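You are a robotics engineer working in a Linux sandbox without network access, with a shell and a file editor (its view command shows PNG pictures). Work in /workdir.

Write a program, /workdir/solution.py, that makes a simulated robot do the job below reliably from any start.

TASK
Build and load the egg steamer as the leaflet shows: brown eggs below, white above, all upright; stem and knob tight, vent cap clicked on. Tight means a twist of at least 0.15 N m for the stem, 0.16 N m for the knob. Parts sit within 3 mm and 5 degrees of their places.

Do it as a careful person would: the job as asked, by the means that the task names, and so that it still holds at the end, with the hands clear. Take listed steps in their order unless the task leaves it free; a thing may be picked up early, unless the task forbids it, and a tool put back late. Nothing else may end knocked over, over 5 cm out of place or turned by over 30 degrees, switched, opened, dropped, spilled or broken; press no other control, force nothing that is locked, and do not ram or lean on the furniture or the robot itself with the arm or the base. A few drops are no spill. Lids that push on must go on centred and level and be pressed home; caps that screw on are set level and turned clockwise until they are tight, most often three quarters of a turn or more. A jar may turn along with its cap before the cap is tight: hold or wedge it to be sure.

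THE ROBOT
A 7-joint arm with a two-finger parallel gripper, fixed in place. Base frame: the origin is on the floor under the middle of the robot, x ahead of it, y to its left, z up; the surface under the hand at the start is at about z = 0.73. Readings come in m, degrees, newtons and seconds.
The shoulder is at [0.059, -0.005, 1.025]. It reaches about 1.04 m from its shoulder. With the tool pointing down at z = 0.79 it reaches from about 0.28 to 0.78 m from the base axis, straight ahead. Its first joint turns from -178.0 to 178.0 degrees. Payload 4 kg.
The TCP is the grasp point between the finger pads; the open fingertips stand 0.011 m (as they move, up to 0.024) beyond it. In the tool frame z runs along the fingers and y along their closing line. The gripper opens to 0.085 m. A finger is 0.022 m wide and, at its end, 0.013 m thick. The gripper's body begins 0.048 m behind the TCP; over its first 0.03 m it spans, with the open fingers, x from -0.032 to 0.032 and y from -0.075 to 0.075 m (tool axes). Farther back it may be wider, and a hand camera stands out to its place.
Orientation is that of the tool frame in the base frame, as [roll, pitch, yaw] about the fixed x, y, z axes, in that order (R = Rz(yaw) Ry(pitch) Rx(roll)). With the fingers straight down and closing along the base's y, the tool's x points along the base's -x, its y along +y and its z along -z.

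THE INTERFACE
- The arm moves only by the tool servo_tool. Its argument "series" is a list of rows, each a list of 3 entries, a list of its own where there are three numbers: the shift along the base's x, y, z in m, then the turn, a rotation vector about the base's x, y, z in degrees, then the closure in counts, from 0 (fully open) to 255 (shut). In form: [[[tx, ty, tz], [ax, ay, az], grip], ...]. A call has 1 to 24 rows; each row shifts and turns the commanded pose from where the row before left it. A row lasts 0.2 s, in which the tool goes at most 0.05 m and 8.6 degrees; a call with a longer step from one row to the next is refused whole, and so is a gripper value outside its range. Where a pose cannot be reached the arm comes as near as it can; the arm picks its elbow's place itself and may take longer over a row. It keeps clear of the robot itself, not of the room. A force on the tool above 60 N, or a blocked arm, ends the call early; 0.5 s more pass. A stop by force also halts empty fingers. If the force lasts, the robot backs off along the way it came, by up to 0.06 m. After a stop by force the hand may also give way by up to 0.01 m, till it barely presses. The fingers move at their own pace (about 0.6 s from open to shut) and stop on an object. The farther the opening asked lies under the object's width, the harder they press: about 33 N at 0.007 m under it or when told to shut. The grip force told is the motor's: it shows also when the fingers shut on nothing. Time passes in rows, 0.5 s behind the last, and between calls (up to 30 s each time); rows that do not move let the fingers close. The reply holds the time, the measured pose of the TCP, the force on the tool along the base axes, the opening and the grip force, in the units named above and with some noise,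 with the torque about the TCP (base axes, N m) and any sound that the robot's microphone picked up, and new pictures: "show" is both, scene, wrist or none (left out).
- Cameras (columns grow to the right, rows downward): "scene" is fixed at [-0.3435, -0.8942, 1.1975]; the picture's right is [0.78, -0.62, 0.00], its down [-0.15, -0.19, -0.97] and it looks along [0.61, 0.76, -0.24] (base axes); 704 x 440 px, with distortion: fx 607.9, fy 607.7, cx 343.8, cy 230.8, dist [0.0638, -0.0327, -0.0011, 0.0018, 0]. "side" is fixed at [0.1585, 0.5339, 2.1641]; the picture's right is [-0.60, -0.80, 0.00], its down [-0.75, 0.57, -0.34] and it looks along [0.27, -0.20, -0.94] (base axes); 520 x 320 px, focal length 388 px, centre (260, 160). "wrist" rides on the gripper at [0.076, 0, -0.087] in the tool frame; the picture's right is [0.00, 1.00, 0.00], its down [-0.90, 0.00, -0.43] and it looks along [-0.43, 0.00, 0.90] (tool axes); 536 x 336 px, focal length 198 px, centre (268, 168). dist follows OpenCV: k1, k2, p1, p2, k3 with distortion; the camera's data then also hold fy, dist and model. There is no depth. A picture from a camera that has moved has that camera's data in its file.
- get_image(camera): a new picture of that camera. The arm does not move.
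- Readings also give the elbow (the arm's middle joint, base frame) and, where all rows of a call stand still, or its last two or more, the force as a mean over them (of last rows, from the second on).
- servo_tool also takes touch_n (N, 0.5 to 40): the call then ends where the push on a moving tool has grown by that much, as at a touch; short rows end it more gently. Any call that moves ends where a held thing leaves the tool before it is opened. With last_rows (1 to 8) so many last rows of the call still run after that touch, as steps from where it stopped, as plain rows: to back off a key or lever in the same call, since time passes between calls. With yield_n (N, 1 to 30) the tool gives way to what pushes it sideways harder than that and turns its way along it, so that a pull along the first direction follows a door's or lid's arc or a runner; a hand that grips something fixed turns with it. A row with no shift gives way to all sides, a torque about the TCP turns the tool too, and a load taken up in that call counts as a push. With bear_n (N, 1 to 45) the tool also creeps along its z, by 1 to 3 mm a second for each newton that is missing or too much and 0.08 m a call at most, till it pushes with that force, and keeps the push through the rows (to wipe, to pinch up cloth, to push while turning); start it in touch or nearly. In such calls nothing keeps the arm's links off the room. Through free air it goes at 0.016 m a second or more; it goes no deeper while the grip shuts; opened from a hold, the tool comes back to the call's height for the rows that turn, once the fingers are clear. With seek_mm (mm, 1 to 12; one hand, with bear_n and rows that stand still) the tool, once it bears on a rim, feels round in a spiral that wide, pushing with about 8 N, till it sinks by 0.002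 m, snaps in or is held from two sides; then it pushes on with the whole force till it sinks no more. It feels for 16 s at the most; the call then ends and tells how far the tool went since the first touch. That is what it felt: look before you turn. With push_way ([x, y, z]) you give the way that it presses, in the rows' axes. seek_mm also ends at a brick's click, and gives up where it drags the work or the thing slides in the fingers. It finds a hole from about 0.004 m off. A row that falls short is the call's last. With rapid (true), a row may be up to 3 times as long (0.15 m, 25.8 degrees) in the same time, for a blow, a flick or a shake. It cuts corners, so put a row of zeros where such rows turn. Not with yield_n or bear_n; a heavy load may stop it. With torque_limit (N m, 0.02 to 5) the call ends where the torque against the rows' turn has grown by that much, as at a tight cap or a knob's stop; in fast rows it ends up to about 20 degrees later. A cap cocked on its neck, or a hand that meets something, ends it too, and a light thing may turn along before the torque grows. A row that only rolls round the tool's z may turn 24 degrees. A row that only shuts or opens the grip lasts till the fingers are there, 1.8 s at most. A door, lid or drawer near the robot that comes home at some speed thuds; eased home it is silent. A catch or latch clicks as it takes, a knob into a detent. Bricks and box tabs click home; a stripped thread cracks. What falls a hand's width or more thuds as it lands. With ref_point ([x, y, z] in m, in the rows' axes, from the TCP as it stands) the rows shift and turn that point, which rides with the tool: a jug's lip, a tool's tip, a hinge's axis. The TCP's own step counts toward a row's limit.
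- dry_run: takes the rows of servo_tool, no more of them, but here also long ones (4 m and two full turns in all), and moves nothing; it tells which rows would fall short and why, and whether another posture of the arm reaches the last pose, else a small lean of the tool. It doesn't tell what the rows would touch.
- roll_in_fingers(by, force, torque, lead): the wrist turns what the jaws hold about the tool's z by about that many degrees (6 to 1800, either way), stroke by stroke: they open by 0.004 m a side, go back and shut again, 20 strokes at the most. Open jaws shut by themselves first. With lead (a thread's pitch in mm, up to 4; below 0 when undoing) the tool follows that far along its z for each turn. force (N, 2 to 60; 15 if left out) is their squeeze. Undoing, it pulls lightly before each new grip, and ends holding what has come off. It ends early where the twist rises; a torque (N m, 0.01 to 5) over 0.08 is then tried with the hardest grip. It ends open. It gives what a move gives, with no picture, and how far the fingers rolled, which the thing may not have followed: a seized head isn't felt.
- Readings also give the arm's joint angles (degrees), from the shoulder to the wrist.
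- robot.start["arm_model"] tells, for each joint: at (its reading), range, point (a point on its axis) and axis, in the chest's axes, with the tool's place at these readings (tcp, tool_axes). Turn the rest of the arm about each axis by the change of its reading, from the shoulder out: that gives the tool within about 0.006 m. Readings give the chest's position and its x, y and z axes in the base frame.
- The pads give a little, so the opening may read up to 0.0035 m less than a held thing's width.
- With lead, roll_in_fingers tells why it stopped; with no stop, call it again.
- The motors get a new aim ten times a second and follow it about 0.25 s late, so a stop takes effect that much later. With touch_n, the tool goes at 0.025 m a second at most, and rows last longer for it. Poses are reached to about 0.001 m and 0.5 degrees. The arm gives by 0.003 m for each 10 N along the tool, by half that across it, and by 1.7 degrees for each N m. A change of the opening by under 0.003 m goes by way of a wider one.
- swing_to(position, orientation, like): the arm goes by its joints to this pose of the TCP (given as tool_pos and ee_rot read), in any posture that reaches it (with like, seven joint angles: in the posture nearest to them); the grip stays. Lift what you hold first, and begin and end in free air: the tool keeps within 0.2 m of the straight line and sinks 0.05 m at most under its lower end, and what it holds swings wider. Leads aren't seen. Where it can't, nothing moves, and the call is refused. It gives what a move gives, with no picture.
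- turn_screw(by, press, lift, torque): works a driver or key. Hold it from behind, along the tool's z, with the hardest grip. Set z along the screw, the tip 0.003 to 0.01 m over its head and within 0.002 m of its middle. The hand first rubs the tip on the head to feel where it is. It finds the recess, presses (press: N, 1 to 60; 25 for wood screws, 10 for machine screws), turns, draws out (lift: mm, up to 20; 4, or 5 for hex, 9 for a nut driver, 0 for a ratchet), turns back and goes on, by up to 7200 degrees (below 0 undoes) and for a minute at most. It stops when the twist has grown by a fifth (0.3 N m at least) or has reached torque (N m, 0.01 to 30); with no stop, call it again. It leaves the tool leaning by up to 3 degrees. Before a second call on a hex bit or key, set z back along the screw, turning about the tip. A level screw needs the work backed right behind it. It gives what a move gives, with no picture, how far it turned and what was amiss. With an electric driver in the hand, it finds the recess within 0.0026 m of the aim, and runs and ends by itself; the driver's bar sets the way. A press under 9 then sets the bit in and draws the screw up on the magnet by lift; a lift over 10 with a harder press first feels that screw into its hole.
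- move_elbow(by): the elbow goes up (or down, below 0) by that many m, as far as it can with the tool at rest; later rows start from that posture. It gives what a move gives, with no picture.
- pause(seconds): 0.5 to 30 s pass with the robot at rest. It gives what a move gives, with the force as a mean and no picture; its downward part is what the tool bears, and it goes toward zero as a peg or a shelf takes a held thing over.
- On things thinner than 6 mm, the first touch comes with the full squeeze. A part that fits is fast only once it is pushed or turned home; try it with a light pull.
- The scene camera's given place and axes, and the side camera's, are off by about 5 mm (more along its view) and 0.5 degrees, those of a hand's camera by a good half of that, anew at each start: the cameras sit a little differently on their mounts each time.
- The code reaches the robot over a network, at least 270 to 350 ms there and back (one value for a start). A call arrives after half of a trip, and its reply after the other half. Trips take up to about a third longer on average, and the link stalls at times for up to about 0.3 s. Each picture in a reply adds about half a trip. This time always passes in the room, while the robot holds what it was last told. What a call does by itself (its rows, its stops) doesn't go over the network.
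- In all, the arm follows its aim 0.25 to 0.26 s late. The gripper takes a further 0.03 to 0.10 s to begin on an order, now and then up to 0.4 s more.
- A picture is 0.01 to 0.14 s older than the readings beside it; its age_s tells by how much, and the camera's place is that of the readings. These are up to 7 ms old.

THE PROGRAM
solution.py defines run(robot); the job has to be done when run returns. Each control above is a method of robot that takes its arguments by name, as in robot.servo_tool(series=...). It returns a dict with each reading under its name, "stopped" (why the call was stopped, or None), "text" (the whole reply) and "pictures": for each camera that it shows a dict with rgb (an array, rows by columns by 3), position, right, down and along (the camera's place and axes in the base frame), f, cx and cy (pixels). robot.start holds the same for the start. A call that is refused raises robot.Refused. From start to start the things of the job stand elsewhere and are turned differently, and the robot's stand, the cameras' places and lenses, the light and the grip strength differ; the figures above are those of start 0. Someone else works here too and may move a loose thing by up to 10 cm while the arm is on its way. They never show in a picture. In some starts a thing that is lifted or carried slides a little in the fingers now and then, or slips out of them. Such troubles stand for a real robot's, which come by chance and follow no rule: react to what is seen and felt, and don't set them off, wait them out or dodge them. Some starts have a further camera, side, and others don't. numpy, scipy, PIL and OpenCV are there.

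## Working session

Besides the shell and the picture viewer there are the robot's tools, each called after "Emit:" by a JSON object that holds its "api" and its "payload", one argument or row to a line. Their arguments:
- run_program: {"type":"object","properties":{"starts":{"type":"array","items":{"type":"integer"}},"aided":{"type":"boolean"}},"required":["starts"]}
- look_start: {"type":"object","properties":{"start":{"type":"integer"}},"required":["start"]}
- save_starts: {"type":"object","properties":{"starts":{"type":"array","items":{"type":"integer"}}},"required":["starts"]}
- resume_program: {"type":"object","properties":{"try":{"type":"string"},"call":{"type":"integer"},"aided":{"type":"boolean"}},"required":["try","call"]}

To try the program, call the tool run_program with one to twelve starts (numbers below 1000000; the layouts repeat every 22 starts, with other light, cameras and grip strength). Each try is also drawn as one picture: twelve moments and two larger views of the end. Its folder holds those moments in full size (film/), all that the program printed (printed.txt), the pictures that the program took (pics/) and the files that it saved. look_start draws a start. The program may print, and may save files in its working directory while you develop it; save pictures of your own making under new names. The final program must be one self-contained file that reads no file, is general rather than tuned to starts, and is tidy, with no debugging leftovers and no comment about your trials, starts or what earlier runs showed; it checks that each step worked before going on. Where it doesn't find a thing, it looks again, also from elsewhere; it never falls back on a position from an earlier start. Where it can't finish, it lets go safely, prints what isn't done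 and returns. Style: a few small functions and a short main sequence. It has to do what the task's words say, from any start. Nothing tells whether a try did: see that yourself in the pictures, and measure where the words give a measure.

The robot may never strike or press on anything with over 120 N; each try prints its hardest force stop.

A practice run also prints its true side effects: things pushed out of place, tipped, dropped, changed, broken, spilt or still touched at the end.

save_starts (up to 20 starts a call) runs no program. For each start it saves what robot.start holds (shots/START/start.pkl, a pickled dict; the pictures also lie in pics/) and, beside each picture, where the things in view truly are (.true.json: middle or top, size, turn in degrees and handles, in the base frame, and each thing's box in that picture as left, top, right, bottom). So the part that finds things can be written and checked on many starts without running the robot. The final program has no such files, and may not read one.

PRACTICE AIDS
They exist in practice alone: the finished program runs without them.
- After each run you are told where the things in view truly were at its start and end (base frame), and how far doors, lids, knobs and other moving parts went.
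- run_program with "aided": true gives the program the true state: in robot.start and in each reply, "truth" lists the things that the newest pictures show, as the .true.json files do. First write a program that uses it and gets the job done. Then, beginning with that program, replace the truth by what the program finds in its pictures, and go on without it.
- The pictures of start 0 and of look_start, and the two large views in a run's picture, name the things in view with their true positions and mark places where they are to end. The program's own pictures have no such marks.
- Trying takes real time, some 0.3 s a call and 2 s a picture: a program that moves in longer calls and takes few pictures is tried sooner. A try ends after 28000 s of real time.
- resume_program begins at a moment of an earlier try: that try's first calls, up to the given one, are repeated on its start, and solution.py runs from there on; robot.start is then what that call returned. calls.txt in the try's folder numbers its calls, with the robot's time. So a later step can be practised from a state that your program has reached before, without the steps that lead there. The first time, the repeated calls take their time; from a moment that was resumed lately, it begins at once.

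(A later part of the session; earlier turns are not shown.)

```bash
cd /workdir && cat src/job.py | sed -n 1,330p
```

```text
# ---------------------------------------------------------------- handling

CEILING = 0.185   # over the table: nothing that stands on it reaches this high
LIFT = 0.06       # the upright part of every approach
SLANT = 55        # degrees between the fingers and a part up to which it can be set on
SPARE = 0.016     # how much wider than a thing the fingers open


def limit(cost):
    """Leaves small costs as they are and makes those over 1 prohibitive."""
    return cost + 100 * max(cost - 1, 0)


def adopt(things, measured):
    for thing, new in zip(things, measured):
        thing.pos, thing.axes = new.pos, new.axes
    return True


class Cell:
    """The arm, what it holds and what is known of the table."""

    def __init__(self, robot):
        self.arm, self.camera = Arm(robot), Camera()
        self.things, self.built, self.overview = [], [], []
        self.held = self.in_hand = self.source = None

    def loose(self, kind):
        return [thing for thing in self.things if thing.kind is kind and thing not in self.built]

    def besides(self, things):
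        return [other for other in self.things if other not in things and other is not self.held]

    def base(self):
        """The uppermost large part of the steamer."""
        return [thing for thing in self.built if thing.kind in LARGE][-1]

    def group(self, thing):
        """The thing and those that move with it."""
        return [thing] + [other for other in self.built if other is not thing and thing in self.built]

    def note_hold(self, thing):
        self.in_hand = Thing(thing.kind, (thing.pos - self.arm.pos) @ self.arm.axes, self.arm.axes.T @ thing.axes)

    def carried(self):
        """The held thing where the hand now has it."""
        arm, thing = self.arm, self.held
        if arm.reply["finger_force"] < 3:
            raise Trouble(f"the {thing.kind.name} has left the fingers")
        thing.pos, thing.axes = arm.pos + arm.axes @ self.in_hand.pos, arm.axes @ self.in_hand.axes
        return thing

    def picture(self):
        arm = self.arm
        picture = arm.robot.get_image(camera="wrist")["pictures"]["wrist"]
        return View(picture, self.camera, [arm.pos + piece @ arm.axes.T for piece in finger_pieces(arm.width)])

    # ---- free travel

    def cruise(self):
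        """The height of the TCP at which hand and load clear everything."""
        top = max([self.camera.table + CEILING] + [thing.pos[2] + CEILING for thing in self.besides([]) if thing.kind is DOME])
        return top + (self.held.kind.grip[1] + 0.04 if self.held else 0.025)

    def raised(self, pos, axes):
        """The place at cruising height behind the tool."""
        return pos + axes[:, 2] * min((self.cruise() - pos[2]) / axes[2, 2], 0)

    def travel(self, pos, axes):
        """Up, across and down along the tool's axis to a pose in free air."""
        arm = self.arm
        start, end = (self.raised(arm.pos, arm.axes), arm.axes), (self.raised(pos, axes), axes)
        arm.move(route((arm.pos, arm.axes), start) + route(start, end))
        if abs(arm.reply["joint angles"][2]) > 40 or np.linalg.norm(arm.pos - end[0]) > 0.03:
            arm.swing(*end)
        arm.go(pos, axes)

    def withdraw(self):
        self.arm.go(self.arm.pos + LIFT * UP, within=0.02)

    def look(self, target, heading, side):
        """A picture with the target to one side, the camera turned by `heading` from outward."""
        height, poses = max(self.cruise(), target[2] + 0.12), []
        for tilt in range(0, 45, 10):
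            axes = hand_axes(azimuth(target) + heading, tilt, azimuth(target))
            ray, pos = axes @ [-0.1, side, 1.0], target - axes @ CAMERA
            poses.append((pos + ray * (height - pos[2]) / ray[2], axes, tilt / 200))
        pos, axes, _ = min(poses, key=lambda pose: strain(*pose[:2]) + pose[2])
        self.travel(pos, axes)
        return self.picture().past([self.carried()] if self.held else [])

    # ---- finding things

    def find(self, kind, views, known, least, middle=(0.2, 0.0), extent=0.9):
        """Loose things of this kind besides the known ones: on the table or, for eggs, on the upper rack."""
        heights, found = [self.camera.table + (0.026 if kind in EGGS else 0)], []
        if kind in EGGS:
            heights += [seats(rack)[0][2] for rack in self.built if rack.kind is RACK][1:]
        for height in heights:
            model = Thing(kind, np.append(middle, height), np.eye(3))
            found += [things[0] for things in search([model], views, known + found, extent, least)]
        return found

    def missing(self):
        return [kind for kind in LARGE + SMALL for _ in range(kind.count - sum(thing.kind is kind for thing in self.things))]

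    def stock_up(self, views):
        for kind in dict.fromkeys(self.missing()):
            self.things += self.find(kind, views, self.besides([]), kind.seen)[:self.missing().count(kind)]

    def hunt(self):
        """Looks over the work area, from one place after another, until every thing is known."""
        angles = [azimuth(thing.pos) for thing in self.things]
        angles, self.overview = np.linspace(min(angles) - 5, max(angles) + 5, 5), []
        for radius, height, tilt in ((0.5, 0.35, 25), (0.42, 0.26, 8), (0.64, 0.33, 25)):
            angles = angles[::-1]
            for angle in angles:
                self.travel(radius * level(angle) + [*SHOULDER[:2], self.camera.table + height], hand_axes(angle, tilt))
                self.overview.append(self.picture())
            self.stock_up(self.overview)
            if not self.missing():
                return
        raise Trouble("not found: " + ", ".join(kind.name for kind in self.missing()))

    def survey(self):
        """Finds the table's colour and height, the camera's true mount and all the parts."""
        arm, camera, views, self.things = self.arm, self.camera, [], []
        arm.go(np.append(arm.pos[:2], max(arm.pos[2], 1.06)))
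        for angle in np.arange(75.0, -76.0, -30.0):
            arm.swing(0.45 * level(angle) + [*SHOULDER[:2], 1.15], hand_axes(angle, 27))
            views.append(self.picture())
        racks = self.find(RACK, views, [], RACK.seen / 2)
        if not racks:
            raise Trouble("no rack in sight")
        rack = min(racks[:2], key=lambda thing: np.hypot(*thing.pos[:2]))
        views += [self.look(rack.pos, *place) for place in ((-90, -0.4), (-90, 0.4), (0, 0), (90, -0.4), (90, 0.4))]
        quality, (rack,) = fit([rack], views, [0.01, 0.01, 0.01, 0, 0, 5], (), (8, 5, 3, 2, 1.5, 1.5), camera)
        if quality < 0.7:
            raise Trouble("the camera could not be checked against a rack")
        around = [sample(view.rgb, view.project(rack.place(lathe((0.1, 0))))) for view in views[-5:]]
        camera.table, camera.table_colour = rack.pos[2], np.median(np.vstack(around), 0)
        for view in views:
            view.sort_colours()
        self.stock_up(views)
        self.hunt()
        self.overview += views
        self.built = self.loose(PAN)

    def measure(self, things, views, loose, lenience=1.0):
        """Fits the things, as one body, near where they were; tells whether they were seen there."""
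        quality, fitted = fit(things, views, loose, self.besides(things))
        return quality > lenience * min(thing.kind.seen for thing in things) and adopt(things, fitted)

    def update(self, thing, views):
        """Finds the thing where it was or else nearby; tells whether it was seen."""
        group = self.group(thing)
        if self.measure(group, views, looseness(thing.kind)):
            return True
        known, least = self.besides(group), min(part.kind.seen for part in group)
        if thing in self.built:
            found = search(group, views, known, 0.15, least)
        else:
            found = [[other] for other in self.find(thing.kind, views, known, least, thing.pos[:2], 0.15)]
        return bool(found) and adopt(group, found[0])

    def locate(self, thing):
        """Finds the thing and its neighbours anew from close by; returns the views."""
        sides, views = (0.9, -0.9) if self.held and self.held.kind in (RACK, DOME) else (0.4, -0.4), []
        for heading in (0, 70, -70):
            views += [self.look(thing.centre(), heading, side) for side in sides]
            if self.update(thing, views):
                for other in self.besides(self.built + [thing]):
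                    if other.gap(thing.pos) < 0.15 and all(view.shows(other) for view in views):
                        self.update(other, views)
                return views
        if thing not in self.built:
            self.things.remove(thing)
        raise Trouble(f"the {thing.kind.name} is not to be seen")

    def tell_ends(self, thing):
        """Looks at a lying part from both ends to learn which of them is its foot."""
        heading = wrap(bearing(thing.axes[:, 2]) + 90 - azimuth(thing.pos), 180)
        views = [self.look(thing.centre(), heading, side) for side in (0.8, -0.8)]
        self.update(thing, views)
        other = Thing(thing.kind, 2 * thing.centre() - thing.pos, thing.axes * [1, -1, -1])
        light = [sum(sample(view.rgb, view.project(way.place(way.kind.mark * UP[None]))).sum() for view in views)
                 for way in (thing, other)]
        if light[1] < light[0]:
            adopt([thing], [other])
        return views

    def confirm(self, thing, views):
        """A last look before the hand goes down: at how the held thing sits, and whether this one has stayed."""
        view, group, before = self.picture(), self.group(thing), thing.pos
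        if self.held:
            self.check_hold(view)
            view = view.past([self.carried()])
        if not self.measure(group, [view], looseness(thing.kind, 0.002, 1), 0.75) or np.linalg.norm(thing.pos - before) > 0.004:
            raise Trouble(f"the {thing.kind.name} is not where it was")
        self.measure(group, views + [view], looseness(thing.kind, 0.003, 4))
        if thing.kind in LARGE and len(group) > 1:
            self.measure([thing], views + [view], looseness(thing.kind, 0.001, 1), 0.65)

    def check_hold(self, view):
        """Measures how the thing now sits between the fingers, in which it may have slid or, an egg, turned."""
        arm, best = self.arm, 0.4
        thing = seen = self.carried()
        for slide in box((0, 0.007, -0.007), (0,), (0, 0.007, -0.007, 0.014)):
            guess = moved([thing], arm.axes @ slide, np.eye(3))
            quality, (fitted,) = fit(guess, [view], [0.002, 0.0005, 0.002, 2, 3, 1], (), (12, 8, 5, 3, 2, 1.5), frame=arm.axes)
            if quality > best:
                best, seen = quality + 0.1, believed(fitted, thing.axes[:, 2])
            best = max(best, 0.5)
        if thing.kind in EGGS or np.linalg.norm(view.project(seen.centre()) - view.project(thing.centre())) > 3:
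            self.note_hold(seen)

    # ---- picking and placing

    def awkward(self, pos, axes, points, obstacles):
        """The cost of a low pose: the arm's strain on the way there and how near the hand comes to things."""
        hand = pos + points @ axes.T
        gap = min([thing.gap(hand).min() for thing in obstacles] + [1.0])
        reach = max(strain(p, axes) for p in (pos, pos + LIFT * UP, self.raised(pos + LIFT * UP, axes)))
        return limit(reach) + limit(max(0.016 - gap, 0) ** 2 / 0.012**2)

    def obstacles(self, thing, pos):
        """What the hand must keep clear of with the thing at `pos`; what lies right under that does not count."""
        return [other for other in self.besides([thing]) if other.gap(pos) < 0.2
                and (other.kind in EGGS or np.linalg.norm((other.pos - pos)[:2]) > 0.01)]

    def plan_grasp(self, thing, views):
        """The way of the hand that suits the arm, the neighbours and whatever else is seen to stand there."""
        points, axis = hand_points(thing.kind.grip[0] + SPARE), thing.axes[:, 2]
        obstacles, plans = self.obstacles(thing, thing.pos), []
        for heading in bearing(axis) + np.arange(0.0, 360.0, 10.0):
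            for tilt in range(-40, 41, 10):
                axes = hand_axes(heading, tilt)
                pos = grasp_point(thing, axes)
                slant = between(axes[:, 2], -axis)
                cost = (tilt / 60) ** 2 + (slant / 60) ** 2 + 40 * (axes[:, 1] @ axis) ** 2
                cost += 10 * (slant > SLANT and thing.kind not in EGGS)
                plans.append((cost + self.awkward(pos, axes, points, obstacles), pos, axes))
        plans = sorted(plans, key=lambda plan: plan[0])[:80]

        def clutter(pos, axes):
            low = pos + points @ axes.T
            flat, seen = share(self.overview + views, "flat", low[np.argsort(low[:, 2])[:200]])
            return 5 * np.mean((seen > 0.9) & (flat * seen < 0.9))

        if np.linalg.norm((thing.pos - self.base().pos)[:2]) > 0.1:
            plans = [(cost + clutter(pos, axes), pos, axes) for cost, pos, axes in plans]
        cost, _, axes = min(plans, key=lambda plan: plan[0])
        if cost > 40:
            raise Trouble(f"there is no room to take the {thing.kind.name}")
        return axes

    def reach(self, thing, axes, views):
        """Brings the open fingers round the thing."""
        arm = self.arm
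        arm.fingers(thing.kind.grip[0] + SPARE)
        self.travel(grasp_point(thing, axes) + LIFT * UP, axes)
        self.confirm(thing, views)
        pos = grasp_point(thing, arm.axes)
        if arm.feel(pos + 0.003 * UP, 5):
            raise Trouble(f"the hand met something at the {thing.kind.name}")
        arm.settle(pos)

    def clasp(self, kind, squeeze=0.008):
        arm = self.arm
        arm.fingers(kind.grip[0] - (0.0045 if kind in EGGS else squeeze))
        if arm.reply["finger_force"] < 5 or abs(arm.width - kind.grip[0]) > 0.004:
            raise Trouble(f"the fingers did not get the {kind.name}")

    def fetch(self, kind):
        """Takes a loose thing of this kind into the hand, unless one is there already."""
        if self.held:
            return self.carried()
        if not self.loose(kind):
            self.hunt()
        arm, thing = self.arm, min(self.loose(kind), key=lambda thing: np.hypot(*thing.pos[:2]) - (thing.tilt() > 15))
        views = self.locate(thing)
        if kind not in EGGS and thing.tilt() > 45:
            views += self.tell_ends(thing)
        self.reach(thing, self.plan_grasp(thing, views), views)
        self.clasp(kind)
        self.held, self.source = thing, (arm.pos, arm.axes)
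        self.note_hold(believed(thing, UP))
        self.in_hand.pos -= self.in_hand.place(kind.grip[1] * UP) * [0, 1, 0]
        arm.go(arm.pos + LIFT * UP)
        if kind not in EGGS and between(arm.axes[:, 2], -self.carried().axes[:, 2]) > SLANT:
            self.put_back(-90 * np.sign(wrap(bearing(arm.axes[:, 0]) - azimuth(arm.pos))))
            raise Trouble(f"the {kind.name} had to be turned for a better grip")
        return self.carried()

    def upright(self, yaw, part=1.0):
        """Axes of the hand that stand the held thing upright, or a part of the way, and turn it to `yaw`."""
        thing = self.carried()
        lean = spin(part * turn_onto(thing.axes[:, 2], UP))
        return spin((yaw - bearing((lean @ thing.axes)[:, 0])) * UP) @ lean @ self.arm.axes

    def plan_place(self, seats, yaws, parts=(1.0,)):
        """The best of the seats for the held thing, the way of the hand there and how much of its tilt that undoes."""
        thing, plans = self.carried(), []
        points = hand_points(thing.kind.grip[0] + SPARE)
        for index, seat in enumerate(seats):
            obstacles = self.obstacles(thing, seat)
            for part in parts:
                for yaw in yaws:
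                    axes, left = self.upright(yaw, part), (1 - part) * thing.tilt()
                    cost = (left > 0) + left / 20 + max(between(axes[:, 2], -UP) - (43 if thing.kind in EGGS else SLANT), 0)
                    cost += np.linalg.norm(turn_of(axes @ self.arm.axes.T)) / 1000
                    if thing.kind is WHITE:   # it is hard to see against the floor
                        cost += 0.5 * max(axes[:, 0] @ level(azimuth(seat)), 0)
                    cost += self.awkward(seat - axes @ self.in_hand.pos, axes, points, obstacles)
                    plans.append((cost, index, axes, part))
        cost, *plan = min(plans, key=lambda plan: plan[0])
        if cost > 40:
            raise Trouble(f"there is no room to set the {thing.kind.name} down")
        return plan

    def release(self):
        self.arm.fingers(self.carried().kind.grip[0] + SPARE)
        self.held = None

    def recover(self):
        """Gets the hand clear after a step has failed, and looks for what has fallen from it."""
        arm, fallen = self.arm, None
        if self.held and arm.reply["finger_force"] < 3:
```

```bash
cd /workdir && cat src/job.py | sed -n 330,600p; cat src/exp2.py; cat build.sh
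```

```text
        if self.held and arm.reply["finger_force"] < 3:
            fallen, self.held = self.held, None
        if not self.held:
            arm.fingers(min(arm.width + 0.01, 0.085))
        if arm.pos[2] < self.cruise() - 0.02:
            self.withdraw()
        if fallen:
            fallen.pos = np.append(arm.pos[:2], self.camera.table - 0.03)
            self.locate(fallen)

    def put_back(self, turn=0.0):
        """Sets the held thing down where it came from."""
        pos, axes = self.source
        self.travel(pos + LIFT * UP, spin(turn * UP) @ axes)
        self.arm.feel(pos - 0.01 * UP, 3, 0.002)
        self.release()
        self.withdraw()

    def stand_clear(self):
        """Leaves the hand empty and above everything."""
        if self.held:
            self.put_back()
        self.recover()
        self.arm.go(self.raised(self.arm.pos, self.arm.axes), within=0.03)


# ---------------------------------------------------------------- the steps of the leaflet

def misturn(cell, rack):
    """The turn that lines the rack up with the pan, allowing for how far tightening will drag it along."""
    drag = 2.5 if any(thing.kind is STEM for thing in cell.built) else 0.4
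    return wrap(bearing(cell.built[0].axes[:, 0]) + drag - bearing(rack.axes[:, 0]), RACK.period)


def set_on(cell, kind, top, seat):
    """Lowers a part over the steamer's middle from the height `top` to the height `seat` over its base part."""
    arm, base, pan = cell.arm, cell.base(), cell.built[0]
    views = cell.locate(base)
    thing = cell.fetch(kind)
    _, axes, _ = cell.plan_place([base.place(seat * UP)], bearing(pan.axes[:, 0]) + np.arange(0.0, 360.0, kind.period or 15))
    spot = base.place((top + 0.03) * UP) - axes @ cell.in_hand.pos
    if kind in (RACK, DOME):
        spot = cell.raised(spot, axes)
        beside = [spot + side * (spot[2] + 0.09 - base.pos[2]) * axes[:, 1] for side in (0.7, -0.7)]
        spot = min(beside, key=lambda pos: limit(strain(pos, axes)) + np.linalg.norm(pos - arm.pos))
    cell.travel(spot, axes)
    cell.confirm(base, views)
    axes = cell.upright(bearing(cell.carried().axes[:, 0]) + (misturn(cell, thing) if kind is RACK else 0))
    if kind in (RACK, DOME):
        arm.go(np.append((base.pos - axes @ cell.in_hand.pos)[:2], spot[2]), axes)
    arm.go(base.place((top + 0.006) * UP) - axes @ cell.in_hand.pos, axes)
    arm.settle(base.place((top + 0.003) * UP), cell.in_hand.pos)
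    lower(cell, base.pos[2] + seat)
    cell.release()
    thing.axes = spin(bearing(thing.axes[:, 0]) * UP)
    cell.built.append(thing)
    try:
        verify(cell, base, seat, 0.005)
    except Trouble:
        cell.built.remove(thing)
        raise


def lower(cell, height):
    """Lowers the held part and pushes it lightly down to this height; where it stays caught, feels round for its seat."""
    arm = cell.arm

    def above():
        return cell.carried().pos[2] - height

    for allowed, push in ((0, {}), (0.002, {}), (0.0025, dict(seek_mm=3)), (0.0035, None)):
        if not arm.feel(arm.pos - (above() + 0.012) * UP, 3, 0.0015):
            break
        if 0 < allowed < abs(above()):
            cell.check_hold(cell.picture())
        if abs(above()) < allowed:
            return
        if push is not None:
            arm.stay(3, bear_n=8, push_way=[0, 0, -1], **push)
            arm.move([(arm.pos + 0.003 * UP, arm.axes)])
    caught_by_thread = cell.held.kind in (STEM, KNOB) and arm.feel(arm.pos + 0.012 * UP, 2.5, 0.0006)
    if not (caught_by_thread and arm.feel(arm.pos - 0.02 * UP, 3, 0.001)):
        raise Trouble(f"the {cell.held.kind.name} did not come to rest in its place")


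def inspect(cell):
    """Measures the steamer from all round; returns the views."""
    base = cell.base()
    views = [cell.look(base.centre(), heading, side) for heading in (-60, 60) for side in (0.5, -0.5)]
    if not cell.update(base, views):
        raise Trouble("the steamer is not to be seen")
    for thing in (cell.built[0], base):
        cell.measure([thing], views, [0.001, 0.001, 0, 0, 0, 3], 0.65)
    return views


def verify(cell, base, height, within):
    """Withdraws the hand and checks that the part set on last is seen at this height over `base`."""
    part = cell.built[-1]
    part.pos = base.place(height * UP)
    cell.withdraw()
    seen = cell.measure([part], inspect(cell), looseness(part.kind, 0.002, 3), 0.65)
    if not seen or abs(part.pos[2] - base.pos[2] - height) > within:
        raise Trouble(f"the {part.kind.name} is not in its place")


def align(cell):
    """Turns the rack that was set on last until its holes lie toward the pan's handles as the leaflet shows."""
    arm, rack = cell.arm, cell.base()
    for allowed in (1.3, 1.3, 1.6, 2.0, 2.5):
        views = inspect(cell)
        turn = misturn(cell, rack)
        if abs(turn) < allowed:
            return
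        cell.reach(rack, hand_axes(azimuth(rack.pos)), views)
        cell.clasp(RACK)
        arm.go(arm.pos, spin(turn * UP) @ arm.axes)
        rack.axes = spin(turn * UP) @ rack.axes
        arm.fingers(RACK.grip[0] + SPARE)
        cell.withdraw()
    raise Trouble("the rack does not stay in line with the pan")


def centre(cell):
    """Shifts the dome until it stands in the middle of the pan."""
    arm, pan, dome = cell.arm, cell.built[0], cell.base()
    for allowed in (0.0018, 0.0018, 0.002, 0.0022, 0.0025):
        views = inspect(cell)
        if np.linalg.norm((dome.pos - pan.pos)[:2]) < allowed:
            return
        cell.reach(dome, hand_axes(azimuth(dome.pos)), views)
        cell.clasp(DOME)
        arm.settle(np.append(pan.pos[:2], arm.pos[2] + 0.004))
        arm.feel(arm.pos - 0.015 * UP, 3, 0.001)
        arm.fingers(DOME.grip[0] + SPARE)
        cell.withdraw()
    raise Trouble("the dome does not stay in the middle of the pan")


def tighten(cell, torque):
    """Runs the part that was set on last down its thread, then twists it tight while pressing the pan onto the table."""
    arm, part = cell.arm, cell.built[-1]
    cell.reach(part, hand_axes(azimuth(part.pos)), cell.locate(cell.base()))
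    for _ in range(5):
        if arm.read(arm.robot.roll_in_fingers(by=1800, force=15, torque=0.08, lead=1.25)):
            cell.clasp(part.kind, 0.012)
            arm.stay(3, bear_n=9)
            stopped = arm.follow([(arm.pos, spin(-angle * UP) @ arm.axes) for angle in range(1, 25)], torque_limit=torque)
            arm.fingers(part.kind.grip[0] + SPARE)
            if stopped and "torque" in stopped:
                return verify(cell, cell.base(), 0.022, 0.003)
            torque = max(torque - 0.02, 0.19)
    raise Trouble(f"the {part.kind.name} did not get tight")


def seats(rack):
    return [rack.place(hole + 0.0138 * UP) for hole in HOLES]


def seat_egg(cell, kind):
    """Sets an egg into a free hole of the upper rack so far, as upright as the hand can."""
    arm, rack = cell.arm, cell.base()
    views = cell.locate(rack)
    egg = cell.fetch(kind)
    free = [k for k, seat in enumerate(seats(rack)) if all(other.gap(seat) > 0.01 for other in cell.besides([]))]
    parts = (1.0, 0.9, 0.8, 0.7, 0.6, 0.5, 0.4) if egg.tilt() > 15 else (1.0,)
    index, axes, part = cell.plan_place([seats(rack)[k] for k in free], np.arange(0.0, 360.0, 15.0), parts)
    cell.travel(seats(rack)[free[index]] + LIFT * UP - axes @ cell.in_hand.pos, axes)
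    cell.confirm(rack, views)
    if part == 1.0:
        axes = cell.upright(bearing(cell.carried().axes[:, 0]))
    lean = axes @ cell.in_hand.axes[:, 2]
    seat = seats(rack)[free[index]] + 0.0046 * lean[2] * lean * [1, 1, 0]
    arm.go(seat + 0.02 * UP - axes @ cell.in_hand.pos, axes)
    if not arm.feel(seat + 0.005 * UP - arm.axes @ cell.in_hand.pos, 3, 0.002):
        arm.settle(seat + 0.003 * UP, cell.in_hand.pos)
    if not arm.feel(arm.pos - 0.012 * UP, 2, 0.0006) or np.linalg.norm(cell.carried().pos - seat) > 0.007:
        cell.check_hold(cell.picture())
        raise Trouble(f"the {kind.name} did not come to rest in its hole")
    arm.stay(10, bear_n=6, push_way=[0, 0, -1], yield_n=1)   # the hole centres the egg
    cell.release()
    if part == 1.0:
        cell.built.append(egg)
    cell.withdraw()


def load_eggs(cell, kind):
    """Fills the upper rack so far with eggs, and sets those anew that do not stand upright in their holes."""
    def eggs():
        return [thing for thing in cell.built if thing.kind is kind]

    for allowed in (4.5, 4.5, 4.5, 5.0, 5.5, 6.0):
        for _ in range(8):
            if len(eggs()) < kind.count:
                attempt(cell, seat_egg, kind)
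        views = inspect(cell)
        for egg in eggs():
            seen = cell.measure([egg], views, looseness(kind, 0.003))
            if not seen or egg.tilt() > allowed or min(np.linalg.norm(egg.pos - seat) for seat in seats(cell.base())) > 0.003:
                cell.built.remove(egg)
        if len(eggs()) == kind.count:
            return
    raise Trouble(f"the {kind.name}s do not all stand upright")


def press_cap(cell):
    """Presses the cap home with the shut fingertips; if it is not heard to snap, tries it with a light pull."""
    arm, cap = cell.arm, cell.built[-1]
    axes, top = hand_axes(azimuth(cap.pos)), cap.place((0.015 + fingertip(0.0)) * UP)
    cell.travel(top + 0.03 * UP, axes)
    arm.fingers(0.0)
    arm.settle(top + 0.004 * UP)
    if not arm.feel(top - 0.022 * UP, 18, 0.0012) or abs(arm.pos[2] - top[2]) > 0.005:
        raise Trouble("the vent cap is not on the dome")
    cell.withdraw()
    if "snap" not in arm.heard:
        cell.reach(cap, axes, [])
        cell.clasp(CAP)
        start, before = arm.pos, arm.force()
        arm.feel(start + 0.003 * UP, 8, 0.0005)
        pull = before - arm.force()
        arm.feel(start - 0.002 * UP, 5, 0.0005)
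        arm.fingers(CAP.grip[0] + SPARE)
        cell.withdraw()
        if pull < 1.2:
            raise Trouble("the vent cap has not clicked on")


STEPS = [
    ("finding the parts", Cell.survey),
    ("lower rack", set_on, RACK, 0.054, 0.02),
    ("lining up the lower rack", align),
    ("stem", set_on, STEM, 0.034, 0.026),
    ("tightening the stem", tighten, 0.24),
    ("brown eggs", load_eggs, BROWN),
    ("upper rack", set_on, RACK, 0.1, 0.067),
    ("lining up the upper rack", align),
    ("knob", set_on, KNOB, 0.033, 0.029),
    ("tightening the knob", tighten, 0.21),
    ("white eggs", load_eggs, WHITE),
    ("dome", set_on, DOME, 0.049, -0.065),
    ("centring the dome", centre),
    ("vent cap", set_on, CAP, 0.16, 0.1535),
    ("pressing the vent cap home", press_cap),
    ("checking the dome", centre),
]


def attempt(cell, step, *details):
    """Does a step; where it fails, gets the hand clear and tries again."""
    for failures in range(5):
        try:
            if failures:
                cell.recover()
            return step(cell, *details)
        except (Trouble, cell.arm.robot.Refused) as trouble:
            print(f"Setback: {trouble}")
    raise Defeat


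def run(robot):
    cell, todo = Cell(robot), list(STEPS)
    with suppress(Defeat):
        while todo:
            attempt(cell, *todo[0][1:])
            todo.pop(0)
    if todo:
        print("Not done:", ", ".join(step[0] for step in todo))
    with suppress(Defeat):
        attempt(cell, Cell.stand_clear)

# ---- experiment: every other egg without the yielding push
_stay, _K = Arm.stay, [0]
def _st(arm, rows, **o):
    if 'yield_n' in o:
        _K[0] += 1; use = (_K[0] + int(_CELL[0].camera.table * 1e5)) % 2; p0 = arm.pos
        if use: _stay(arm, rows, **o)
        return _p('XX', use, ((arm.pos - p0) * 1000).round(1))
    return _stay(arm, rows, **o)
Arm.stay = _st
#!/bin/bash
# ./build.sh [final]
cd /workdir; cat src/arm.py src/shapes.py src/vision.py src/job.py > solution.py
[ "$1" = final ] || cat src/debug.py >> solution.py
python3 -c "import solution" && wc -l solution.py
```

```bash
cd /workdir && cat src/arm.py src/shapes.py
```

```text
"""Builds and loads the egg steamer, guided by the hand camera and by touch."""
from contextlib import suppress
from copy import copy
from dataclasses import dataclass

import cv2
import numpy as np
from scipy.spatial.transform import Rotation

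UP = np.array([0.0, 0.0, 1.0])
SHOULDER = np.array([0.06, 0.0, 1.025])
UPPER_ARM, FOREARM, HAND = 0.42, 0.314, 0.3095
CAMERA = np.array([0.076, 0.0, -0.087])


class Trouble(Exception):
    """A step did not work."""


class Defeat(Exception):
    """A step has failed too often."""


def wrap(angle, period=360):
    return (angle + period / 2) % period - period / 2


def unit(v):
    return v / np.maximum(np.linalg.norm(v, axis=-1, keepdims=True), 1e-12)


def level(angle):
    a = np.radians(angle)
    return np.stack([np.cos(a), np.sin(a), np.zeros_like(a)], -1)


def bearing(v):
    return np.degrees(np.arctan2(v[..., 1], v[..., 0]))


def azimuth(p):
    return bearing(p - SHOULDER)


def between(a, b):
    return np.degrees(np.arctan2(np.linalg.norm(np.cross(a, b), axis=-1), (a * b).sum(-1)))


def spin(vector):
    return Rotation.from_rotvec(vector, degrees=True).as_matrix()


def turn_of(axes):
    return Rotation.from_matrix(axes).as_rotvec(degrees=True)


def turn_onto(a, b):
    return unit(np.cross(a, b)) * between(a, b)


def hand_axes(heading, tilt=0.0, toward=None):
    """Fingers down with the camera toward `heading`, then tilted to point toward `toward`."""
    toward = heading if toward is None else toward
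    return spin(tilt * level(toward - 90.0)) @ spin(heading * UP) @ np.diag([1.0, -1.0, -1.0])


# ---------------------------------------------------------------- the arm

def joints(pos, axes):
    """The wrist's distance and the joint angles of the plain elbow-up posture."""
    wrist = pos - HAND * axes[:, 2] - SHOULDER
    far = np.linalg.norm(wrist)
    span = np.clip(far, 0.15, UPPER_ARM + FOREARM - 1e-6)
    shoulder = between(wrist, UP) - np.degrees(np.arccos((UPPER_ARM**2 + span**2 - FOREARM**2) / (2 * UPPER_ARM * span)))
    elbow = np.degrees(np.arccos((span**2 - UPPER_ARM**2 - FOREARM**2) / (2 * UPPER_ARM * FOREARM)))
    hinge = level(bearing(wrist) + 90.0)
    forearm = spin((shoulder + elbow) * hinge) @ UP
    bend = unit(np.cross(forearm, axes[:, 2]))
    roll = np.degrees(np.arctan2(np.cross(hinge, bend) @ forearm, hinge @ bend))
    twist = np.degrees(np.arctan2(bend @ axes[:, 0], -bend @ axes[:, 1]))
    return far, np.array([bearing(wrist), shoulder, 0.0, elbow, roll, between(forearm, axes[:, 2]), twist])


def strain(pos, axes):
    """0 for an easy pose, 1 or more for one at the limits of the arm."""
    far, q = joints(pos, axes)
    over = [(far - 0.68) / 0.045, (0.33 - far) / 0.07, (40 - q[5]) / 25, (q[5] - 95) / 18,
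            (abs(q[4]) - 40) / 50, (abs(q[6]) - 110) / 55]
    return float((np.maximum(over, 0) ** 2).sum())


def route(start, end):
    """Poses that ease from one pose to another round the robot, never through the wrist's stop."""
    ends = []
    for pos, axes in (start, end):
        own = spin(-azimuth(pos) * UP) @ axes
        lean = turn_onto(-UP, own[:, 2])
        ends.append([np.hypot(*(pos - SHOULDER)[:2]), azimuth(pos), pos[2], bearing(spin(-lean) @ own[:, 0]), *lean])
    a, b = np.array(ends)
    length = np.linalg.norm((b - a)[:3] * [1, np.radians(max(a[0], b[0])), 1])
    turn = abs(b[1] - a[1] + b[3] - a[3]) + np.linalg.norm((b - a)[4:]) + abs(b[1] - a[1]) * 0.6
    count = int(max(length / 0.03, turn / 5.3)) + 1
    share = np.linspace(0, 1, count + 1)[1:, None]
    return [(c[0] * level(c[1]) + [*SHOULDER[:2], c[2]], spin(c[1] * UP) @ spin(c[4:]) @ hand_axes(c[3]))
            for c in a + (b - a) * share**2 * (3 - 2 * share)]


class Arm:
    def __init__(self, robot):
        self.robot, self.grip, self.heard = robot, 0, ""
        self.read(robot.start)

    def read(self, reply):
        self.reply, self.width = reply, reply["width"]
        self.pos = np.array(reply["tool_pos"])
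        self.axes = Rotation.from_euler("xyz", reply["ee_rot"], degrees=True).as_matrix()
        self.heard += "".join(line for line in reply["text"].splitlines() if line.startswith("heard"))
        return reply["stopped"]

    def follow(self, poses, **options):
        """Runs through the poses; returns why the arm stopped early, if it did."""
        steps = [[(p - q).tolist(), turn_of(a @ b.T).tolist(), self.grip]
                 for (p, a), (q, b) in zip(poses, [(self.pos, self.axes)] + poses)]
        for first in range(0, len(steps), 24):
            stopped = self.read(self.robot.servo_tool(series=steps[first:first + 24], **options))
            if stopped:
                return stopped

    def move(self, poses):
        if self.follow(poses):
            raise Trouble(f"the arm was stopped ({self.reply['stopped']})")

    def stay(self, rows, **options):
        self.follow([(self.pos, self.axes)] * rows, **options)

    def go(self, pos, axes=None, within=0.006):
        axes = self.axes if axes is None else axes
        for _ in range(3):
            self.move(route((self.pos, self.axes), (pos, axes)))
            if np.linalg.norm(self.pos - pos) < within and np.linalg.norm(turn_of(self.axes @ axes.T)) < 2:
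                return
        raise Trouble("the arm did not reach a pose")

    def swing(self, pos, axes):
        self.read(self.robot.swing_to(position=pos.tolist(), like=joints(pos, axes)[1].tolist(),
                                      orientation=Rotation.from_matrix(axes).as_euler("xyz", degrees=True).tolist()))

    def fingers(self, width):
        self.grip = int(np.clip((0.0853 - width) / 0.000334, 0, 255))
        self.stay(1)

    def settle(self, target, point=np.zeros(3)):
        """Brings a point that rides with the tool closely onto the target."""
        for gain, within in zip((1.0, 0.8) + (0.6,) * 6, np.linspace(0.0004, 0.0008, 8)):
            miss = target - self.pos - self.axes @ point
            if np.linalg.norm(miss * [1, 1, 0.4]) < within:
                return
            self.move(route((self.pos, self.axes), (self.pos + gain * miss, self.axes)))

    def feel(self, pos, touch, step=0.004):
        """Goes straight toward `pos`; tells whether a touch ended that."""
        count = int(np.linalg.norm(pos - self.pos) / step) + 1
        return bool(self.follow([(p, self.axes) for p in np.linspace(self.pos, pos, count + 1)[1:]], touch_n=touch))

    def force(self):
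        """The mean upward force on the tool at rest."""
        self.stay(8)
        return self.reply["mean force"][2]


# ---------------------------------------------------------------- the parts and the hand

def lathe(*profile, at=(0, 0, 0)):
    """Points on a round body, from the (radius, height) pairs of its profile."""
    ring = level(np.arange(0, 360, 7.5))
    return np.vstack([radius * ring + height * UP + at for radius, height in profile])


def box(xs, ys, zs):
    return np.array([[x, y, z] for x in xs for y in ys for z in zs])


@dataclass(eq=False)
class Kind:
    """A kind of part. Heights are over its foot; an egg's are over its widest ring."""
    name: str
    colour: str
    count: int
    patch: tuple        # radius and height of the patch of that colour
    bodies: list        # the convex pieces whose outline is seen
    bulk: list          # what the hand must keep clear of: radius, bottom, top, rounding
    grip: tuple = ()    # width, height of the grasp, lowest height of the fingertips
    holes: list = ()
    extras: list = ()   # pieces that hide things but whose outline is not sought
    period: int = 0     # the turn after which it looks the same, if it isn't round
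    mark: float = 0.002  # the height of a dark spot on its axis: a bore or a stud
    seen: float = 0.5   # the least share of its outline that must fit for it to count as seen


HOLES = [0.054 * level(angle) + 0.003 * UP for angle in (45.0, 135.0, 225.0, 315.0)]
EGG = lathe(*[(np.cos(a) * (0.0214 - 0.0018 * np.sin(a)), 0.0023 + 0.028 * np.sin(a))
              for a in np.radians(np.linspace(-90, 90, 25))])
HANDLES = [box((side * 0.098, side * 0.1215), (-0.0244, 0.0244), (0.021, 0.026)) for side in (1, -1)]
PAN = Kind("pan", "steel", 1, (0.1, 0.03), [lathe((0.08, 0), (0.0999, 0.0342))] + HANDLES,
           [(0.012, 0, 0.054, 0)], period=180, seen=0.33)
RACK = Kind("rack", "yellow", 2, (0.084, 0.003), [lathe((0.084, 0.003))], [(0.013, 0, 0.022, 0)],
            (0.026, 0.015, 0.005), [lathe((0.0184, 0), at=hole) for hole in HOLES], period=90)
STEM = Kind("stem", "black", 1, (0.011, 0.022), [lathe((0.0105, 0.001), (0.0105, 0.045))],
            [(0.011, 0, 0.045, 0), (0.004, 0, 0.078, 0)], (0.022, 0.031, 0.008),
            extras=[lathe((0.003, 0.045), (0.003, 0.078))], mark=0.06)
KNOB = Kind("knob", "red", 1, (0.014, 0.011), [lathe((0.0137, 0.001), (0.0137, 0.0195))],
            [(0.014, 0, 0.021, 0)], (0.028, 0.013, 0.004))
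CAP = Kind("vent cap", "green", 1, (0.015, 0.008), [lathe((0.0151, 0.001), (0.0151, 0.0135))],
           [(0.015, 0, 0.015, 0)], (0.03, 0.01, 0.003))
DOME = Kind("dome", "black", 1, (0.015, 0.142), [lathe((0.0156, 0.13), (0.0156, 0.152))],
            [(0.093, -0.1, 0.13, 0.04), (0.016, 0, 0.16, 0)], (0.0314, 0.144, 0.132),
            extras=[lathe((0.093, 0), (0.093, 0.09), (0.06, 0.125), (0.0156, 0.152))])
BROWN, WHITE = EGGS = [Kind(f"{colour} egg", colour, 4, (0.0215, 0.002), [EGG], [(0.022, -0.026, 0.031, 0.021)],
                            (0.0426, 0, -0.0105)) for colour in ("brown", "white")]
LARGE, SMALL = (RACK, PAN, DOME), (STEM, KNOB, CAP, BROWN, WHITE)


@dataclass(eq=False)
class Thing:
    kind: Kind
    pos: np.ndarray
    axes: np.ndarray

    def place(self, points):
        return self.pos + points @ self.axes.T

    def centre(self):
        return self.place(self.kind.bodies[0].mean(0))

    def tilt(self):
        return between(self.axes[:, 2], UP)

    def gap(self, points):
        """How far the points are from this thing."""
        own = (points - self.pos) @ self.axes
        out, height = np.hypot(own[..., 0], own[..., 1]), own[..., 2]
        gaps = [np.hypot(np.maximum(out - radius + rounding, 0),
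                         np.maximum(abs(height - (top + bottom) / 2) - (top - bottom) / 2 + rounding, 0)) - rounding
                for radius, bottom, top, rounding in self.kind.bulk]
        if self.kind is PAN:
            gaps.append(np.hypot(np.maximum(abs(out - 0.097) - 0.003, 0), np.maximum(height - 0.035, 0)))
            gaps.append(np.linalg.norm(np.maximum(abs(abs(own) - [0.11, 0, 0]) - [0.012, 0.025, 0.028], 0), axis=-1))
        return np.min(gaps, 0)


def moved(things, shift, turn):
    """Copies of the things, turned as one body about the first one's origin and shifted."""
    pivot = things[0].pos
    return [Thing(thing.kind, pivot + shift + turn @ (thing.pos - pivot), turn @ thing.axes) for thing in things]


def believed(thing, axis):
    """The measured thing, turned toward the axis it should have where it is off by no more than a camera errs."""
    turn = turn_onto(thing.axes[:, 2], axis)
    back = spin(turn * max(1 - (np.linalg.norm(turn) / 5) ** 2, 0))
    return Thing(thing.kind, thing.centre() + back @ (thing.pos - thing.centre()), back @ thing.axes)


def fingertip(width):
    """How far the fingertips stand beyond the TCP at this opening."""
    return np.sqrt(0.057**2 - (width / 2 - 0.0052) ** 2) - 0.0325


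def finger_pieces(width):
    """The fingers and the palm as convex pieces in the tool's frame."""
    tip, half = fingertip(width), width / 2
    pieces = [box((-0.032, 0.032), (-0.045, 0.045), (-0.057, -0.078))]
    for side in (1, -1):
        pad = box((-0.011, 0.011), (side * half, side * (half + 0.013)), (tip, tip - 0.038))
        knuckle = box((-0.014, 0.014), (side * half, side * (half + 0.03)), (tip - 0.047,))
        root = box((-0.02, 0.02), (side * 0.01, side * (0.06 + width / 5.5)), (-0.06,))
        pieces += [pad, np.vstack([pad[1::2], knuckle, root])]
    return pieces


def hand_points(width):
    """Points all over the gripper, its camera and the wrist, in the tool's frame."""
    pieces = finger_pieces(width) + [box((0.03, 0.095), (-0.045, 0.045), (-0.078, -0.115)),
                                     box((-0.04, 0.04), (-0.04, 0.04), (-0.09, -0.2))]
    points = np.vstack([(a + (b - a) * part) for piece in pieces for a in piece for b in piece for part in (0.25, 0.5)])
    return points[np.unique((points / 0.008).round(), axis=0, return_index=True)[1]]


def grasp_point(thing, axes):
    """Where the TCP goes so that the pads hold the thing and their tips stay over what it stands on."""
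    width, height, floor = thing.kind.grip
    if thing.tilt() > 45 and thing.kind not in EGGS:
        floor = height - width / 2 + 0.002
    slant = np.radians(min(max(between(axes[:, 2], -UP), between(axes[:, 2], -thing.axes[:, 2])), 40))
    depth = min(0.015, (height - floor - 0.011 * np.sin(slant)) / np.cos(slant))
    return thing.place(height * UP) - axes[:, 2] * (fingertip(width) - depth)
```

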